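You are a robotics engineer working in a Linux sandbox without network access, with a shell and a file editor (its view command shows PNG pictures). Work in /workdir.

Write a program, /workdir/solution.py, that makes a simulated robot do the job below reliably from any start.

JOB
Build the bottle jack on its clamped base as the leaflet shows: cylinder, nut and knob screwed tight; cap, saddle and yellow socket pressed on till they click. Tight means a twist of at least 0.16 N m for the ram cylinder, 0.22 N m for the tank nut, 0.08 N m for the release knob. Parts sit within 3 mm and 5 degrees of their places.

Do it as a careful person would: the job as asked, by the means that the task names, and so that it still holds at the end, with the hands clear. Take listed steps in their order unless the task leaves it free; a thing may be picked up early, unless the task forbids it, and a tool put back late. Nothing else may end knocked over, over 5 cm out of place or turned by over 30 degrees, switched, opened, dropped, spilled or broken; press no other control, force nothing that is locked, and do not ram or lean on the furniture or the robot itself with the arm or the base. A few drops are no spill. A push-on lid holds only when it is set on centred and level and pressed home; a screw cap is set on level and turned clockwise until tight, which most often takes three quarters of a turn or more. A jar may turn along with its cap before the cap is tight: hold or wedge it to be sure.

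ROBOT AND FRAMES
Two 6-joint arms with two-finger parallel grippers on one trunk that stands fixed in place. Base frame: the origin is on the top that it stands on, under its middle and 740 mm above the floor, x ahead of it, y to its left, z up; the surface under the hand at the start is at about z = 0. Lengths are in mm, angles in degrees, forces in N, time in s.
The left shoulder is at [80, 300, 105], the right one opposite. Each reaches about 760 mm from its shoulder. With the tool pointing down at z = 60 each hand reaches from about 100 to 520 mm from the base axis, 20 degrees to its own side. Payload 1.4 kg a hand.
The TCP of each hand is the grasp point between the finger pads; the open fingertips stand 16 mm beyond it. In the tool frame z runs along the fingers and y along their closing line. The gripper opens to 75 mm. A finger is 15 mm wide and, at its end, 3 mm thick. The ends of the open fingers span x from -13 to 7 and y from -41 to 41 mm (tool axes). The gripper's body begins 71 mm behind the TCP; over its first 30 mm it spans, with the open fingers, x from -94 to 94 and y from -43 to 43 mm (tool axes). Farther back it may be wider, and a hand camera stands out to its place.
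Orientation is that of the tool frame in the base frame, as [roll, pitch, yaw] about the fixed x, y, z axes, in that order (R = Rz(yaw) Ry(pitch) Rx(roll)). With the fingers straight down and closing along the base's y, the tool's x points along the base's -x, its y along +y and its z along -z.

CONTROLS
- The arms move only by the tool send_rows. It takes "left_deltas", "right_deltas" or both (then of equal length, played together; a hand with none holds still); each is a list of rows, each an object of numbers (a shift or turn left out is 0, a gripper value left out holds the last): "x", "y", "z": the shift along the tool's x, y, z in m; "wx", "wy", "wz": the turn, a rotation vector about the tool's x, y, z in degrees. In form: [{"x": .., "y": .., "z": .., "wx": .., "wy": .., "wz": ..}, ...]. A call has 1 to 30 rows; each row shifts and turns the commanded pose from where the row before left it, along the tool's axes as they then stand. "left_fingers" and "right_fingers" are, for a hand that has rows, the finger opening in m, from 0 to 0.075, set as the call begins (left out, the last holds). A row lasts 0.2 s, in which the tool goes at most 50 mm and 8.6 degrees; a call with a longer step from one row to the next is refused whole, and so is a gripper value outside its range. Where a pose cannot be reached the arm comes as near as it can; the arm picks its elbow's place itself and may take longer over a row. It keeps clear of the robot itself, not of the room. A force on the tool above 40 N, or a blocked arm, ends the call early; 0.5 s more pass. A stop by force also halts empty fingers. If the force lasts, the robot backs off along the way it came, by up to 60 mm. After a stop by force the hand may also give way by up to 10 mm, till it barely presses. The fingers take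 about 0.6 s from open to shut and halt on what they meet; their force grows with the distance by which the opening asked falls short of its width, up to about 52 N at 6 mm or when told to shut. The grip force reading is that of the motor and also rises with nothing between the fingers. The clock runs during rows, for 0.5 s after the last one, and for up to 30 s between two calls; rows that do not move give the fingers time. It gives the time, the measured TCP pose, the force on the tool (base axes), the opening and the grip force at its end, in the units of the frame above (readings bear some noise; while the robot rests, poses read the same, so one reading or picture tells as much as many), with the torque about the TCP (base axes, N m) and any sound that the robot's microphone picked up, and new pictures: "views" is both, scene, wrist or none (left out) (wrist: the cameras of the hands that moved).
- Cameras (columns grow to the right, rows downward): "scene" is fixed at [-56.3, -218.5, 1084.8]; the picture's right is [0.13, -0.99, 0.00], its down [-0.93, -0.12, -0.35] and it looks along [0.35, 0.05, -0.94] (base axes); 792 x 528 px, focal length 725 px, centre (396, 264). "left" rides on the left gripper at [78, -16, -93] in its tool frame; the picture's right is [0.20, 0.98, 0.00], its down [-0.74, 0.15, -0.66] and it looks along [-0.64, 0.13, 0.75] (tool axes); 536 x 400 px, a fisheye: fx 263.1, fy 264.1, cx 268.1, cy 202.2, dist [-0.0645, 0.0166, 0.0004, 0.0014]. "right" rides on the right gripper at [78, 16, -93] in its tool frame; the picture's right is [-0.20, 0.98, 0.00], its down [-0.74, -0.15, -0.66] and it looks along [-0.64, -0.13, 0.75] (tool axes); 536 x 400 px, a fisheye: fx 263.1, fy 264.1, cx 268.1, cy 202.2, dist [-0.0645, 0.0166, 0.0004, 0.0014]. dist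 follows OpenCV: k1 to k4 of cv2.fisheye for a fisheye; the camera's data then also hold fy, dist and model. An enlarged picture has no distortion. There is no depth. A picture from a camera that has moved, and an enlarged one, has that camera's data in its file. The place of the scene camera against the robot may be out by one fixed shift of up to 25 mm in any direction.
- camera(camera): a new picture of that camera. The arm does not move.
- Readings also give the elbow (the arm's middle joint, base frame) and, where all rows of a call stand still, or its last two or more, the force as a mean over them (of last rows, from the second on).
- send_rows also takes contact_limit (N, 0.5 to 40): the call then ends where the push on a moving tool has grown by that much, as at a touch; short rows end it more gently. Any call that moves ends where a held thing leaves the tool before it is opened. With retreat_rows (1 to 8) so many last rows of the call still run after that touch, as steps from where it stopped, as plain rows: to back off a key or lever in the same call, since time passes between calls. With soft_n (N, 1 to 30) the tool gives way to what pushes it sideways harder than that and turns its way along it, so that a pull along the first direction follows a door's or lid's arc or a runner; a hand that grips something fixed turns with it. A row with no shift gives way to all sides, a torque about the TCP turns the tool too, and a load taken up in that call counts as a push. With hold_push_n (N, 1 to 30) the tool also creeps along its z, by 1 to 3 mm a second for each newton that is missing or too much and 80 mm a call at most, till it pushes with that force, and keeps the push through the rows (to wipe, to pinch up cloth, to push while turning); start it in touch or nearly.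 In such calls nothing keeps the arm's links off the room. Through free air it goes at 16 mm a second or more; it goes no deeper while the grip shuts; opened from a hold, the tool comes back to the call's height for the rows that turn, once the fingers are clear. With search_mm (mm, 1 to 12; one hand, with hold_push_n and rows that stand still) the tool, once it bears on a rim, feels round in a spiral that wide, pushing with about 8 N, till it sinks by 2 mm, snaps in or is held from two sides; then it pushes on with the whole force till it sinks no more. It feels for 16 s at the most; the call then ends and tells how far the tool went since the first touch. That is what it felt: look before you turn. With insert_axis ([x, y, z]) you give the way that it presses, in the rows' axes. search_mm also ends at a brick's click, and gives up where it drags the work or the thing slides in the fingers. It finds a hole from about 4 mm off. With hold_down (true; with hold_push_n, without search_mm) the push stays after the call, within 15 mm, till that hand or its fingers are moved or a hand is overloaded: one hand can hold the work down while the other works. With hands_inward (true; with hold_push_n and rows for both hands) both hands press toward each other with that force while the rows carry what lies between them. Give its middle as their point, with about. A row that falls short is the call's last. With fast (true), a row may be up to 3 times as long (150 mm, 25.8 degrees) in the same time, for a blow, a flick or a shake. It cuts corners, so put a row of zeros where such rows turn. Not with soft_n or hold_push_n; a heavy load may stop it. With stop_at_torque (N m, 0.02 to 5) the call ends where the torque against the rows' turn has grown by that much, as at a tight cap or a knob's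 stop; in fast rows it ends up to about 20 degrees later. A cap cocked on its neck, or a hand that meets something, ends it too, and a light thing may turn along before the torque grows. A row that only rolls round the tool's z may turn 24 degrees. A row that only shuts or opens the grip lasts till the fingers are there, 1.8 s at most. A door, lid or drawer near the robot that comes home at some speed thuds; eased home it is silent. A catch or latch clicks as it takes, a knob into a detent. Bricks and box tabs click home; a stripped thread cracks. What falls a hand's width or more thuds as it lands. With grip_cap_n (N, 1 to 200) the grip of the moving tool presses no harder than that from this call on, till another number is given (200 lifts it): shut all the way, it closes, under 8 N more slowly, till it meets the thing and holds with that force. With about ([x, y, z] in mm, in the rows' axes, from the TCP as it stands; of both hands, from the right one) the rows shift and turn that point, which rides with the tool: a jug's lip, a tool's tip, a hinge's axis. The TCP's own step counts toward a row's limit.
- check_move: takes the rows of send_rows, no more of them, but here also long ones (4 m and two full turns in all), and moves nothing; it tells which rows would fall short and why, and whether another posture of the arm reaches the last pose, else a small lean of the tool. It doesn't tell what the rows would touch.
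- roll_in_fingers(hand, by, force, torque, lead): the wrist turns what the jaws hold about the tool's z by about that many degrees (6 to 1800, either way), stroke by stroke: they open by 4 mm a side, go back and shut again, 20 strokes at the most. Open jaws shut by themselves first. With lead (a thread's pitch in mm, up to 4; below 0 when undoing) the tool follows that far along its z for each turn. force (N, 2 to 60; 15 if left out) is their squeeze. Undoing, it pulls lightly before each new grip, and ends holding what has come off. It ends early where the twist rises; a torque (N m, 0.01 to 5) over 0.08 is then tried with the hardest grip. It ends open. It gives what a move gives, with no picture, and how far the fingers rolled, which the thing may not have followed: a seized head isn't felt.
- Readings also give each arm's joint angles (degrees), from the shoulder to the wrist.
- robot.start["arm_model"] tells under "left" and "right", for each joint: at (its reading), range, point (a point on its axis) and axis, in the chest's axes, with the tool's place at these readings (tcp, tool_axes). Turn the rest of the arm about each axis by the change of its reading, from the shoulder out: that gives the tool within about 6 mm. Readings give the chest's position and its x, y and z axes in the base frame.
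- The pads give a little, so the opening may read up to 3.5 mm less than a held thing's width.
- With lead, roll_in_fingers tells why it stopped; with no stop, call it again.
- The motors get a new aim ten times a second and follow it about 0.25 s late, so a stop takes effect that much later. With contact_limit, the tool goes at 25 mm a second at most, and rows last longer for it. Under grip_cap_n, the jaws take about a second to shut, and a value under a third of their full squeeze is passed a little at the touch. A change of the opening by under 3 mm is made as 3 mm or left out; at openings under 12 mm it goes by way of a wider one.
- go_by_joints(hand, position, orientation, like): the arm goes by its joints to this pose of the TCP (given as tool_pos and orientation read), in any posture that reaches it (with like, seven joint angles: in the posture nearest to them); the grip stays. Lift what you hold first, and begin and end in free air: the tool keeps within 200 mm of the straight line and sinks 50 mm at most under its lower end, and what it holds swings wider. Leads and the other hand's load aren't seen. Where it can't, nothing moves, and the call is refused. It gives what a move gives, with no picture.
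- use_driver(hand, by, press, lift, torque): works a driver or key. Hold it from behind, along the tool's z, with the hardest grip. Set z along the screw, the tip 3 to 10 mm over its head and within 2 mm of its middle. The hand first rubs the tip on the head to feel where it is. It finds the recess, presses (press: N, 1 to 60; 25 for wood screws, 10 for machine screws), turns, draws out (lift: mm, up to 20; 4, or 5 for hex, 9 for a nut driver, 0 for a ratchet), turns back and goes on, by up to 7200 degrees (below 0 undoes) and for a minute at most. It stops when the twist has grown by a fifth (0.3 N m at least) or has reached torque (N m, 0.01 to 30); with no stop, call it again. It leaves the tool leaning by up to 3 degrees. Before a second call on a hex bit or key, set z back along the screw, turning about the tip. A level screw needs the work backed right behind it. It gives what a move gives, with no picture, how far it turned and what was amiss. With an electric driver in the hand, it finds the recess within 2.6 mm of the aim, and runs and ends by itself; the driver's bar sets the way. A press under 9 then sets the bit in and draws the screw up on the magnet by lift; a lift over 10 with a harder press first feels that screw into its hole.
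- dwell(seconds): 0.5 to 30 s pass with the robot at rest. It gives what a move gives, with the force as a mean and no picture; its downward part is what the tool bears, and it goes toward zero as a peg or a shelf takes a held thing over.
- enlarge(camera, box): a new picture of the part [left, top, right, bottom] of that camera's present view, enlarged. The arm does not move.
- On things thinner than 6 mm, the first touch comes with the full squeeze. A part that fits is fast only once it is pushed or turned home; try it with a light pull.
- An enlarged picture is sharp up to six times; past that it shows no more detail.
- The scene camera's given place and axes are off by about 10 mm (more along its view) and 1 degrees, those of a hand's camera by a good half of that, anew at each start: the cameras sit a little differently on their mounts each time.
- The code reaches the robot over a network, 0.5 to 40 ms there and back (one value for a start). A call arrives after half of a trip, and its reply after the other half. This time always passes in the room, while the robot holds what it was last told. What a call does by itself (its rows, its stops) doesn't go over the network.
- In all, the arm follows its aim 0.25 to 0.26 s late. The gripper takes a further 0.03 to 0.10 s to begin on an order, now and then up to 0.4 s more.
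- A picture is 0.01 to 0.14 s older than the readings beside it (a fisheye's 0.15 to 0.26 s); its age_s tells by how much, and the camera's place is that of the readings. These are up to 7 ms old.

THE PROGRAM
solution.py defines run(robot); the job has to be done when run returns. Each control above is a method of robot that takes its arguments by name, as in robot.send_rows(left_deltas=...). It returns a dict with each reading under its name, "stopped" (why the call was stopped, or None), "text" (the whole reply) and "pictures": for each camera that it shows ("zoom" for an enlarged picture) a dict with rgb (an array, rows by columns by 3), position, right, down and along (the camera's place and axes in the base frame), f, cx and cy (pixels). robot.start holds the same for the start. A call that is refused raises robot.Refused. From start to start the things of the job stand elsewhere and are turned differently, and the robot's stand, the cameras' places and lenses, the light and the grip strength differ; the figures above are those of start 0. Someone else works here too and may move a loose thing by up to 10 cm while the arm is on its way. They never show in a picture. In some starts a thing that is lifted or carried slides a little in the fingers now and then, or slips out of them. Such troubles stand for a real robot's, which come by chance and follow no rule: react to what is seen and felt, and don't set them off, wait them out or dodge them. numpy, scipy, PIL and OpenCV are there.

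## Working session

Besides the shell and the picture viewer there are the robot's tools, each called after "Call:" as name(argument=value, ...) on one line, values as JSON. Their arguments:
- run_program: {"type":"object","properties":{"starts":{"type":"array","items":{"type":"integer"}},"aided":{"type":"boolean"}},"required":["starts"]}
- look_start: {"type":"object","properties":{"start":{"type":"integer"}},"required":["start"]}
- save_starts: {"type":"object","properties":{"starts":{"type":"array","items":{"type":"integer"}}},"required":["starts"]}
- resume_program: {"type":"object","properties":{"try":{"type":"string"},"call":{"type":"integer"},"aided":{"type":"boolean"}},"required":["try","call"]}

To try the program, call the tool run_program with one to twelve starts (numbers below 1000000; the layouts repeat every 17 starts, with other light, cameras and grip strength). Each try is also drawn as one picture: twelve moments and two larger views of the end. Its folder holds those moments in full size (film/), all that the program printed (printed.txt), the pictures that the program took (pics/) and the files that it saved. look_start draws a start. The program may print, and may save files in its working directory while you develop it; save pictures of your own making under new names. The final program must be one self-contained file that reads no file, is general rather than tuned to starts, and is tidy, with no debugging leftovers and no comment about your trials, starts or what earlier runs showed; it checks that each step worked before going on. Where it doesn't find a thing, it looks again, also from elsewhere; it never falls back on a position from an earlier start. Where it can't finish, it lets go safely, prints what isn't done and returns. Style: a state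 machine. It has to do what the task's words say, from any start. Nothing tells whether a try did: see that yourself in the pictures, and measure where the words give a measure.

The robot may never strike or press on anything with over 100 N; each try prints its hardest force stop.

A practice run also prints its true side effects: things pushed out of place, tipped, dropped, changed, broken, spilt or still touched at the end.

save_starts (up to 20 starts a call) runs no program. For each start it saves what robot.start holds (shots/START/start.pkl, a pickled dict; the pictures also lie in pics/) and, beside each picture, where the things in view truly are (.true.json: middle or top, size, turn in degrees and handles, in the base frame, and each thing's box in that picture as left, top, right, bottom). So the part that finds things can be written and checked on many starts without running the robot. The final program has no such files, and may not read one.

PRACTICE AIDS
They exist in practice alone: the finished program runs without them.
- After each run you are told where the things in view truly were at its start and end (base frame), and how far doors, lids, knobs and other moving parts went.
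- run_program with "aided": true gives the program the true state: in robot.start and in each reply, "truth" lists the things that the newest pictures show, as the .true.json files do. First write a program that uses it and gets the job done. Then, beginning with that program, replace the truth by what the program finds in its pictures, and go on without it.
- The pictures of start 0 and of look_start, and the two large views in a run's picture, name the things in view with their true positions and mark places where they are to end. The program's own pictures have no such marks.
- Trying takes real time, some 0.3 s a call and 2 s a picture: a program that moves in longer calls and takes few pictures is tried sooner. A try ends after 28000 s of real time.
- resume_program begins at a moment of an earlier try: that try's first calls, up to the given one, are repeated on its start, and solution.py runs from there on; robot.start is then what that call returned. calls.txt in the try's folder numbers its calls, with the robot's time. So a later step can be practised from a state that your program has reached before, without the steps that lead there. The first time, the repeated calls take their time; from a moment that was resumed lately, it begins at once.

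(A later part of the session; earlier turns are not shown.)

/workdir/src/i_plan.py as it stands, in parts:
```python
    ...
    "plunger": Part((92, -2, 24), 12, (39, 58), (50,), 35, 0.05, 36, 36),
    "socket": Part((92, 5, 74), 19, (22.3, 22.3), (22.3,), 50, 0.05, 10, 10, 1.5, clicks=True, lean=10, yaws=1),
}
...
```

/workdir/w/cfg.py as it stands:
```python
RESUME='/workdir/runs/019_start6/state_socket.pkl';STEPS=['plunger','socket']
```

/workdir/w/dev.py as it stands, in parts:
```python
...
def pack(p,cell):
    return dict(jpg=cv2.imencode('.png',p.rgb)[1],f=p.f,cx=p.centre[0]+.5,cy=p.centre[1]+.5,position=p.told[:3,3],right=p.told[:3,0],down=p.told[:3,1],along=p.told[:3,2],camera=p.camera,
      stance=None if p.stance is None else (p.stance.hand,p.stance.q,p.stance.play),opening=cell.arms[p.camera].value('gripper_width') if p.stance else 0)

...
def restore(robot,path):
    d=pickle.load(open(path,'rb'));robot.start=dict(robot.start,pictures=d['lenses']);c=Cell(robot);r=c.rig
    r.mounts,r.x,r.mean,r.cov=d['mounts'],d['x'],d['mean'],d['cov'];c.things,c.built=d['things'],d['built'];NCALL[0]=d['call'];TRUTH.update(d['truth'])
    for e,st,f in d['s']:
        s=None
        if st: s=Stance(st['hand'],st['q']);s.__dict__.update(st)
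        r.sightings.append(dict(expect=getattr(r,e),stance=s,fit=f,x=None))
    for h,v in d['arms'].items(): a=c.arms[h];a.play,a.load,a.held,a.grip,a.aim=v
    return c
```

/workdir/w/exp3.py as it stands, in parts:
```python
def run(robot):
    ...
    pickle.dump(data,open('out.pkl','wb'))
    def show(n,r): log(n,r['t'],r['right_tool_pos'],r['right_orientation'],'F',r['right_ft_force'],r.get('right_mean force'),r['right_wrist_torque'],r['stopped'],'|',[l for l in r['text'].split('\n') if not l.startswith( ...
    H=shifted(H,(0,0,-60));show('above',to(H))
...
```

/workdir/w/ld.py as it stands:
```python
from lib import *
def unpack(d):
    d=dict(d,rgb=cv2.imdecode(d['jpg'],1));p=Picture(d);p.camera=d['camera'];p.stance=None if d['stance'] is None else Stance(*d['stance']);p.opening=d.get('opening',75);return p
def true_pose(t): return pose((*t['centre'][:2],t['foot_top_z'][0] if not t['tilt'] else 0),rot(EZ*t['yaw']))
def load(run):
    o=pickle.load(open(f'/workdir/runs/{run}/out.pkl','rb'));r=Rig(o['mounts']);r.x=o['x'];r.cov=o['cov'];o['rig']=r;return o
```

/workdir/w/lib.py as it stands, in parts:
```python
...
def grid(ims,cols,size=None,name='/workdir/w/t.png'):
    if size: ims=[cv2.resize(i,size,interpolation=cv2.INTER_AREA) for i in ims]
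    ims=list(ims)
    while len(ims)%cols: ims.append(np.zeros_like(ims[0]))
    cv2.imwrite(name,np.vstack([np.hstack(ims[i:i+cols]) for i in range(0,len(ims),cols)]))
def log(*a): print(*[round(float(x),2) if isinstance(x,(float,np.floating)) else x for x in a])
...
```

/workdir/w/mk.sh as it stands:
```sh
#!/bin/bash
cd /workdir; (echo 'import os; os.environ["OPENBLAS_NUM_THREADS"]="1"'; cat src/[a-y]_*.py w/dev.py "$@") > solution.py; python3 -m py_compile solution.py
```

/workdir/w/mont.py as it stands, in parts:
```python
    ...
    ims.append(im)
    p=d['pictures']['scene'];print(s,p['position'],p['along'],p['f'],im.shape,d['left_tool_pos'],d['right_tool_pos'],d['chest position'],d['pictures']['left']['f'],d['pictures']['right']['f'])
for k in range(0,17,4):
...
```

```bash
cd /workdir; sed -i 's/50, 0.05, 10, 10, 1.5, clicks/50, 0.05, 10, 10, 6.5, clicks/' src/i_plan.py; w/mk.sh w/exp4.py w/cfg.py; w/lg 016_start0 | grep -B12 -A3 'heard: snap' | cut -c1-150
```

```text
72 entered [-0.41 -0.03 4.65] [50.3 34.39 24.22]
73 > r 3 126.9 [50.3 34. 27.6] tilt [0.7 0.2] F [-0.1 -0.3 0.9] L [-0.9 0.3 -3.2] Tz 0.02 w 17.0 31.2
74 > r 3 128.0 [50.4 34. 25.1] tilt [0.7 0.2] F [-0. 0. 1.1] L [-0.7 0.3 -2.7] Tz -0.01 w 17.0 30.3
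75 > r 3 129.2 [50.2 34.6 24.8] tilt [0.7 -0.1] F [1.6 2.2 3.5] L [-1.1 0.4 -3.8] Tz -0.03 w 17.0 30.8
76 > r 3 130.3 [50.2 34.6 24.7] tilt [0.7 -0.] F [0.6 1. 3.3] L [-0.7 0.1 -5.7] Tz -0.01 w 17.0 30.6
77 > r 3 131.4 [50.2 34.9 24.9] tilt [0.7 -0.1] F [0.8 1.5 5.1] L [-0.6 0.2 -7.6] Tz -0.01 w 17.0 31.1
78 held cap 0.47 0.62 [0.37 -0.5 0.45 -0.62 -0.58 -0.]
78 stalled [0.39 0.86 1.13] -0.0
78 SNAPSHOT cap_set 78
79 TRUTH cap 79 [408.0, -14.0, 33.0] 106.0 0 [25.0, 40.0] {}
80 > r 5 133.1 [50.5 34.4 24.8] tilt [-0.1 -0.2] F [-1.1 -0.3 6.1] L [-8. -1.6 -18.6] Tz -0.01 w 17.0 31.0
81 > r 4 134.4 [50.3 33.9 24.5] tilt [-0.3 0.2] F [-2.2 -1.6 6.4] L [-10.4 -2.8 -25.6] Tz -0.03 w 17.0 30.2
82 > r 4 135.8 [50.3 34. 24.1] tilt [0. -0.1] F [1.7 2.2 11.] L [-12.7 -4.1 -31.3] Tz 0.04 w 17.0 30.5 heard: snap
83 > r 9 138.1 [50.4 33.7 23.5] tilt [-0.2 0.2] F [-1.9 -1. -0.7] L [-0. 0.3 0.6] Tz 0.01 w 17.0 30.8
84 > r 3 cap=200 fingers=0.028 139.4 [50.1 34.1 23.9] tilt [-0.2 0.2] F [-2. -1.7 -0.9] L [-0.4 0. 0.2] Tz 0.02 w 27.9 0.0
85 > r 7 141.4 [37.4 21.5 68.9] tilt [0. -0.6] F [-2.4 -2.9 -1.2] L [-1.2 1.2 0.8] Tz 0.05 w 27.9 0.0
```

Call:
resume_program(try="019_start6", call=103, aided=true)

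```text
start 6: the program ran to its end; ended at 238 s after 50 calls; force stops 0; side effects: none; picture: runs/021_start6/film.png
truly, at the start (base frame, mm): tank seal middle [278.0, -222.0, 14.0], turned -68.0 degrees; jack ram middle [283.0, 209.0, 77.0], turned -90.0 degrees; oil tank middle [481.0, 207.0, 50.0], turned 62.0 degrees; pump plunger middle [225.0, 209.0, 36.0], turned -90.0 degrees; overload valve cap middle [326.0, -237.0, 11.0], turned 71.0 degrees; release knob middle [272.0, -57.0, 17.0], turned 75.0 degrees; ram cylinder middle [310.0, 372.0, 56.0], turned 106.0 degrees; tank nut middle [535.0, 337.0, 12.0], turned 135.0 degrees; jack saddle middle [512.0, 99.0, 8.0], turned 45.0 degrees; handle socket middle [174.0, 4.0, 16.0], turned -172.0 degrees; tube rack middle [290.0, 209.0, 13.0], turned -90.0 degrees; seal rest middle [278.0, -222.0, 6.0], turned -68.0 degrees; valve stand middle [430.0, -150.0, 11.0], turned -90.0 degrees; leaflet middle [599.0, -186.0, 133.0], turned -95.0 degrees
truly, at the end (base frame, mm): tank seal middle [278.0, -222.0, 14.0], turned -68.0 degrees; jack ram middle [283.0, 209.0, 77.0], turned -90.0 degrees; oil tank middle [481.0, 207.0, 50.0], turned 62.0 degrees; pump plunger middle [372.0, -6.0, 54.0], turned -120.0 degrees; overload valve cap middle [326.0, -237.0, 11.0], turned 71.0 degrees; release knob middle [272.0, -57.0, 17.0], turned 75.0 degrees; ram cylinder middle [310.0, 372.0, 56.0], turned 106.0 degrees; tank nut middle [535.0, 337.0, 12.0], turned 135.0 degrees; jack saddle middle [512.0, 99.0, 8.0], turned 45.0 degrees; handle socket middle [378.0, -6.0, 90.0], turned -90.0 degrees; valve stand middle [430.0, -150.0, 11.0], turned -90.0 degrees; tube rack middle [290.0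, 209.0, 13.0], turned -90.0 degrees; seal rest middle [278.0, -222.0, 6.0], turned -68.0 degrees; leaflet middle [599.0, -186.0, 133.0], turned -95.0 degrees
```

```bash
cd /workdir; w/lg 021_start6 128 | cut -c1-150 | tail -26
```

```text
132 > l 3 215.5 [92. 6. 81.9] tilt [-0.4 -0.4] F [3. -2.9 1.8] L [0. 1.9 0.9] Tz -0.04 w 18.6 46.4
133 > l 3 216.6 [92.2 5.8 81.7] tilt [-0.7 -0.6] F [3.4 -3.9 2.5] L [-0.9 1.8 -0.2] Tz -0.01 w 18.6 45.7
134 > l 3 217.7 [92. 5.9 81.7] tilt [-0.3 -0.3] F [-2.6 3.1 -1.2] L [-1.3 2.2 -1.6] Tz -0.03 w 18.6 46.1
135 > l 3 218.9 [91.9 5.8 81.4] tilt [-0.3 -0.3] F [-0.4 0.8 0.4] L [-1.6 2.5 -2.6] Tz -0.04 w 18.6 45.7
136 > l 3 220.0 [92. 6.1 81.6] tilt [-0.5 -0.5] F [2.7 -2.2 2.9] L [-2.2 2.3 -3.5] Tz 0.02 w 18.6 45.8
137 > l 3 221.1 [92.1 5.4 81.] tilt [-0.2 -0.2] F [-2.2 2.9 0.] L [-2.4 2.8 -5.] Tz -0.05 w 18.6 46.1
137 entered [0.23 0.24 6.91] [91.86 5.2 74.09]
138 > l 3 222.2 [92.2 5.4 80.9] tilt [-0.2 -0.2] F [-1.3 1.5 1.9] L [-1.8 2.3 -7.2] Tz -0.03 w 18.6 46.1
139 > l 3 223.4 [92.5 5.7 81.4] tilt [-0.3 -0.3] F [-0.6 1.5 3.1] L [-1.4 1.8 -9.2] Tz -0.06 w 18.6 45.7
140 > l 3 224.5 [92.6 5.9 80.7] tilt [-0.4 -0.4] F [2.1 -1.9 5.2] L [-1. 1.2 -10.6] Tz 0.0 w 18.6 46.3
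141 held socket 0.79 0.75 [-0.07 -0.05 0.06 -0.07 0.01 0.08]
141 stalled [0.8 0.66 6.63] -0.0
141 SNAPSHOT socket_set 141
142 TRUTH socket 142 [379.0, -6.0, 97.0] -90.0 1 [80.0, 113.0] {}
143 > l 4 226.0 [92.7 5.7 79.6] tilt [0. -0.3] F [-0.1 0.5 5.3] L [-7.1 6.3 -17.3] Tz 0.0 w 18.6 45.9
144 > l 4 227.3 [92.7 5.4 78.6] tilt [-0.1 -0.3] F [-0.5 1.1 6.6] L [-9.7 8.2 -24.1] Tz -0.02 w 18.6 46.2
145 > l 4 228.6 [92.8 5.6 78.] tilt [-0. -0.3] F [-2.5 2.5 8.2] L [-12.9 10.2 -30.8] Tz 0.01 w 18.6 45.8
146 > l 4 230.0 [92.8 5.7 77.8] tilt [-0.1 -0.4] F [0. 0.2 11.4] L [-15.2 12.8 -37.1] Tz 0.01 w 18.6 45.9
147 > l 4 231.3 [93.1 5. 73.4] tilt [0.3 0.3] F [-0.3 -0.2 12.4] L [-18.1 15.1 -39.1] Tz 0.0 w 18.6 46.1 heard: snap
148 > l 11 234.0 [92.5 5.4 73.5] tilt [0.3 0.1] F [2. -1.6 1.5] L [0.2 0.1 -0.1] Tz 0.0 w 18.6 46.0
149 > l 3 cap=200 fingers=0.029 235.3 [92.5 5.3 73.5] tilt [0.3 0.1] F [1.3 -1.1 0.7] L [0.1 -0.1 -0.1] Tz 0.02 w 28.7 0.0
150 > l 8 237.5 [92.8 1.5 132.6] tilt [-1.5 18.9] F [-0.5 1.6 -1.9] L [0.6 -0.3 3.4] Tz -0.01 w 28.7 0.1
151 TRUTH socket 151 [378.0, -6.0, 90.0] -90.0 1 [74.0, 106.0] {}
152 jack left 0.75 0.9 [-0.27 0.38 0.02 -0.06 -0.03 0.]
153 sight left socket 0.83 1.0 [0.03 0.08 -0.09 -0.19 0.21 -0.01]
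153 BUILT socket [0.19 0.28 -0.82 -0.36 0.15 0.2] ['snap']
```

```bash
cd /workdir; cd w; cat > a6.py <<'E'
from lib import *
ims=[]
for s in range(1,17):
    d=pickle.load(open(f'../shots/{s}/start.pkl','rb'));p=d['pictures']['scene']
    im=p['rgb'][:,:,::-1].copy();cv2.putText(im,str(s),(10,50),0,1.8,(0,255,255),4);ims.append(im)
    print(s,np.round(p['position']),np.round(p['along'],2),round(p['f']),np.round(d['left_tool_pos']),np.round(d['right_tool_pos']))
grid(ims,4,(450,300))
E
python3 a6.py
```

```text
1 [-188. -104.  865.] [ 0.57  0.29 -0.77] 692 [397. 297. 124.] [ 299. -243.  128.]
2 [ -789. -1114.  1220.] [ 0.6   0.51 -0.61] 725 [398. 297. 114.] [ 398. -297.  121.]
3 [ -530. -1206.  1156.] [ 0.53  0.59 -0.62] 725 [398. 297. 118.] [ 396. -297.  123.]
4 [-345.  603.  717.] [ 0.55 -0.57 -0.61] 705 [399. 299. 116.] [ 398. -297.  119.]
5 [105. 524. 890.] [ 0.17 -0.52 -0.83] 500 [398. 300. 118.] [ 398. -297.  121.]
6 [-880. -909.  728.] [ 0.73  0.59 -0.34] 725 [398. 297. 113.] [ 398. -297.  120.]
7 [-390. -634. 1094.] [ 0.48  0.47 -0.74] 725 [398. 297. 113.] [ 398. -297.  119.]
8 [   4. -138. 1066.] [ 0.22  0.1  -0.97] 636 [397. 297. 114.] [ 397. -297.  121.]
9 [-421. -576. 1079.] [ 0.58  0.45 -0.67] 725 [216. 612. 115.] [ 397. -298.  121.]
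10 [-214.  542.  887.] [ 0.5  -0.34 -0.8 ] 567 [398. 296. 116.] [ 396. -297.  123.]
11 [-159. -196. 1360.] [ 0.33  0.06 -0.94] 725 [397. 297. 120.] [ 399. -297.  126.]
12 [-406. -863. 1037.] [ 0.56  0.51 -0.65] 725 [398. 297. 111.] [ 398. -297.  120.]
13 [-191. -724. 1183.] [ 0.31  0.48 -0.82] 725 [305. 297. 135.] [ 398. -298.  128.]
14 [  73. -266. 1096.] [ 0.22  0.25 -0.94] 474 [394. 297. 113.] [ 399. -297.  119.]
15 [-499.  795.  850.] [ 0.61 -0.56 -0.57] 725 [398. 297. 113.] [ 398. -297.  120.]
16 [   21. -1034.   712.] [ 0.27  0.74 -0.62] 677 [397. 297. 105.] [ 399. -298.  119.]
```

View /workdir/w/t.png

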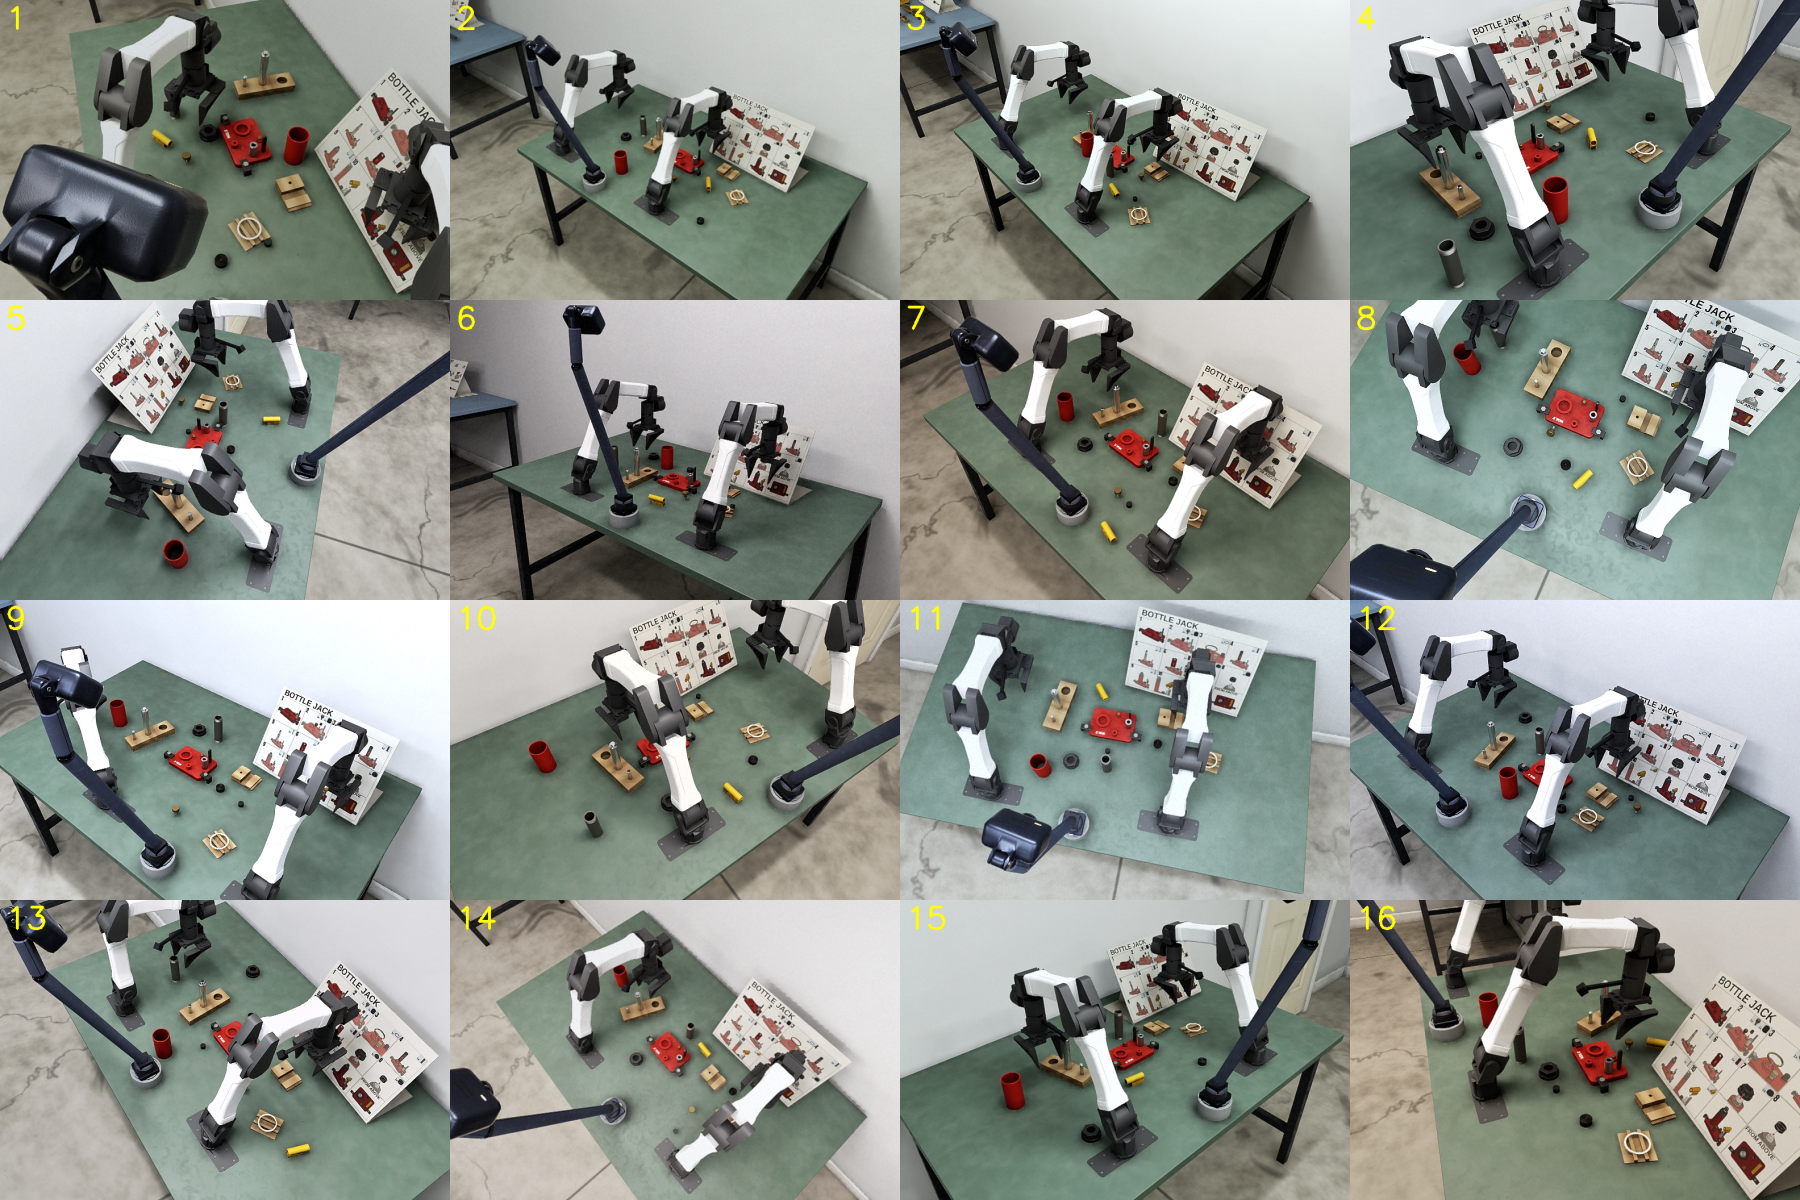

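```bash
cd /workdir/w; cat > a6.py <<'E'
from ld import *
def st(im):
    f=np.log(cv2.GaussianBlur(im,(0,0),1.5).astype(np.float32)+6);a=f[...,1]-f[...,0];b=f[...,1]-f[...,2];L=im.mean(2)
    m=(a>.06)&(a+b>.14)&(L>30);w=(L>170)&(abs(a)<.15)&(abs(b)<.15)&~m
    return ' '.join('%5.2f'%v for v in (m.mean(),*np.percentile(a[m],(10,50,90)),np.median(b[m])))+' %3d'%np.median(L[m])+' w %5.2f %5.2f'%((np.median(a[w]),np.median(b[w])) if w.sum()>300 else (9,9))
for s in range(0,17,2):
    d=pickle.load(open(f'../shots/{s}/start.pkl','rb'))['pictures']
    print(s,' | '.join(st(d[c]['rgb']) for c in('scene','left','right')))
o=load('008_start4');print(o.keys(),len(o['pics']));print([(type(p),) for p in o['pics']][:2])
E
python3 a6.py; cat exp3.py | head -31
```

```text
0  0.56  0.10  0.13  0.15  0.12 121 w  0.00  0.01 |  0.48  0.07  0.10  0.12  0.16 101 w -0.04  0.04 |  0.45  0.09  0.11  0.13  0.14 108 w -0.03  0.03
2  0.22  0.15  0.18  0.20  0.16 109 w  0.02  0.02 |  0.54  0.15  0.19  0.22  0.13 116 w  0.05 -0.00 |  0.35  0.09  0.12  0.14  0.17 135 w -0.03  0.05
4  0.37  0.17  0.19  0.21  0.11 100 w  0.01  0.00 |  0.46  0.18  0.21  0.23  0.10  96 w  0.04 -0.01 |  0.50  0.17  0.19  0.21  0.12 108 w  0.02  0.04
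6  0.19  0.13  0.15  0.16  0.10  94 w -0.01 -0.01 |  0.46  0.11  0.14  0.16  0.10  86 w -0.02 -0.01 |  0.43  0.12  0.14  0.17  0.09  82 w -0.02  0.02
8  0.55  0.16  0.19  0.23  0.06 142 w  0.03  0.00 |  0.47  0.16  0.20  0.23  0.10 106 w  0.03 -0.00 |  0.41  0.15  0.17  0.19  0.12 120 w  0.00  0.04
10  0.44  0.10  0.13  0.15  0.13 114 w -0.01  0.02 |  0.35  0.13  0.16  0.18  0.13  99 w  0.00  0.02 |  0.44  0.13  0.15  0.17  0.10 101 w -0.01  0.02
12  0.32  0.18  0.20  0.22  0.02 111 w  0.02 -0.05 |  0.55  0.12  0.14  0.16  0.07 106 w -0.03  0.00 |  0.41  0.20  0.22  0.24  0.02 106 w  0.04 -0.04
14  0.29  0.08  0.10  0.13  0.11 126 w -0.01  0.00 |  0.44  0.13  0.15  0.18  0.12 110 w  0.03 -0.01 |  0.43  0.13  0.15  0.17  0.12 103 w  0.01  0.02
16  0.30  0.07  0.08  0.11  0.19 116 w -0.04  0.06 |  0.37  0.07  0.08  0.10  0.21  96 w -0.04  0.06 |  0.35  0.07  0.09  0.11  0.19 106 w -0.03  0.05
def run(robot):
    robot=Spy(robot);c=Cell(robot);rng=np.random.default_rng(0);a=c.arms['right']
    cmd=[a.reading()];data=[]
    def go(goals,rest=1,**k):
        rows=rows_along([cmd[0]]+list(goals))+[{}]*rest
        if len(goals): cmd[0]=goals[-1]
        r=c.call('send_rows',right_deltas=rows,**k);data.append((cmd[0],a.reading(),r['right_joint angles'],r['right_ft_force'],r['right_wrist_torque'],r.get('right_mean force'),rest));return r
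    def to(G,**k):
        w=twist_between(cmd[0],G);n=int(max(norm(w[:3])/30,norm(w[3:])/6))+1;S=cmd[0]
        return go([twisted(S,w*(i+1)/n) for i in range(n)],**k)
    H=pose((380,-330,110),rot(EZ*15)@rot(EY*-25)@np.diag([-1.,1,-1]))
    to(H,right_fingers=0.0)
    for i in range(4): go([],rest=2)
    for i in range(50): to(twisted(H,rng.normal(0,1,6)*(3,3,3,1,1,1)))
    for ax in range(3):
        for i in list(range(8))+list(range(8,-1,-1)): to(shifted(H,np.eye(3)[ax]*i*.7))
    pickle.dump(data,open('out.pkl','wb'))
    def show(n,r): log(n,r['t'],r['right_tool_pos'],r['right_orientation'],'F',r['right_ft_force'],r.get('right_mean force'),r['right_wrist_torque'],r['stopped'],'|',[l for l in r['text'].split('\n') if not l.startswith(('left','right','chest','t:'))],[k for k in r if not k.startswith(('left','right','chest'))])
    H=shifted(H,(0,0,-60));show('above',to(H))
    def down(d,n,rest=0,**k):
        v=a.reading()[:3,:3].T@(0,0,-d/1000);return c.call('send_rows',right_deltas=[dict(x=v[0],y=v[1],z=v[2])]*n+[{}]*rest,**k)
    show('contact',down(2,30,contact_limit=6))
    show('still',down(0,3))
    for i in range(6): show('push',down(1.5,1,2))
    for i in range(10): show('back',down(-1.5,1,2))
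    ax=[float(v) for v in a.reading()[:3,:3].T@(0,0,-1)]
    for k in (dict(hold_push_n=5,insert_axis=ax),dict(hold_push_n=15,insert_axis=ax),dict(hold_push_n=10,insert_axis=ax,search_mm=3)):
        try:
            show(str(k),down(0,10,**k));show('still',down(0,3));show('up',down(-2,3,2))
        except Setback as e: log(e)
    down(-10,5)Traceback (most recent call last):
  File "/workdir/w/a6.py", line 9, in <module>
    o=load('008_start4');print(o.keys(),len(o['pics']));print([(type(p),) for p in o['pics']][:2])
                                            ~^^^^^^^^
KeyError: 'pics'
```

```bash
cd /workdir/w; cat > a6.py <<'E'
from ld import *
def ramp(x,a,b): return np.clip((x-a)/(b-a),0,1)
def classes(rgb):
    f=cv2.GaussianBlur(rgb.astype(np.float32),(0,0),.8);r,g,b=np.log(f+6).transpose(2,0,1);L=f.mean(2)
    green=ramp(2*g-r-b,.09,.17)*ramp(g-r,-.01,.05)*ramp(L,15,30);red=ramp(r-g,.5,.75);yellow=ramp(g-b,.8,1.05)*(1-red)
    tan=ramp(r-g,.06,.14)*ramp(g-b,.15,.27)*(1-red)*(1-yellow)
    grey=np.clip(1-green-red-yellow-tan,0,1);pale=grey*ramp(L,110,150)
    return dict(green=green,red=red,yellow=yellow,tan=tan,dark=grey-pale,pale=pale)
C=dict(green=(0,120,0),red=(0,0,255),yellow=(0,255,255),tan=(255,100,0),dark=(0,0,0),pale=(255,255,255))
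ims=[]
def add(rgb):
    c=classes(rgb);ims.append(rgb[...,::-1]);ims.append(sum(c[k][...,None]*C[k] for k in c).clip(0,255).astype(np.uint8))
for s,b in ((14,(280,160,480,390)),(4,(130,200,460,528)),(12,(200,180,500,420))):
    add(pickle.load(open(f'../shots/{s}/start.pkl','rb'))['pictures']['scene']['rgb'][b[1]:b[3],b[0]:b[2]])
for r in ('008_start0','008_start4','008_start16'):
    o=load(r);print({k:(len(v) if hasattr(v,'__len__') else 0) for k,v in o.items()})
    for k in o:
        if isinstance(o[k],list): print(k,[ (x[0] if isinstance(x,tuple) else list(x)[:20]) for x in o[k]][:3])
grid(ims,6,(300,300))
E
python3 a6.py; grep -n "pack" exp2.py
```

```text
{'wide': 28, 'close': 41, 'x': 57, 'cov': 57, 'mounts': 3, 'truth': 14, 'rig': 0}
wide [['jpg', 'f', 'cx', 'cy', 'position', 'right', 'down', 'along', 'camera', 'stance', 'opening'], ['jpg', 'f', 'cx', 'cy', 'position', 'right', 'down', 'along', 'camera', 'stance', 'opening'], ['jpg', 'f', 'cx', 'cy', 'position', 'right', 'down', 'along', 'camera', 'stance', 'opening']]
close ['ram', 'ram', 'ram']
{'wide': 27, 'close': 37, 'x': 57, 'cov': 57, 'mounts': 3, 'truth': 14, 'rig': 0}
wide [['jpg', 'f', 'cx', 'cy', 'position', 'right', 'down', 'along', 'camera', 'stance', 'opening'], ['jpg', 'f', 'cx', 'cy', 'position', 'right', 'down', 'along', 'camera', 'stance', 'opening'], ['jpg', 'f', 'cx', 'cy', 'position', 'right', 'down', 'along', 'camera', 'stance', 'opening']]
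close ['ram', 'ram', 'ram']
{'wide': 26, 'close': 37, 'x': 57, 'cov': 57, 'mounts': 3, 'truth': 14, 'rig': 0}
wide [['jpg', 'f', 'cx', 'cy', 'position', 'right', 'down', 'along', 'camera', 'stance', 'opening'], ['jpg', 'f', 'cx', 'cy', 'position', 'right', 'down', 'along', 'camera', 'stance', 'opening'], ['jpg', 'f', 'cx', 'cy', 'position', 'right', 'down', 'along', 'camera', 'stance', 'opening']]
close ['seal', 'seal', 'seal']
17:            c.sight_jack(a.hand);wide.append(pack(c.shoot(a.hand),c))
29:                close.append((n,pack(c.shoot(a.hand,apply(T,S.middle+(S.corners-S.middle)*1.1)),c)))
30:                if sl==(20,): wide.append(pack(c.shoot(a.hand),c))
32:    c.sight_jack('scene');wide.append(pack(c.shoot('scene'),c))
```

```bash
cd /workdir/w; python3 - <<'E'
s=open('a6.py').read();i=s.index("    o=load(r)")
open('a6.py','w').write(s[:i]+"""    o=load(r)
    for d in o['wide'][1::7]: add(unpack(d).rgb)
grid(ims,6,(280,280))
""")
E
python3 a6.py
```

```text
(no output)
```

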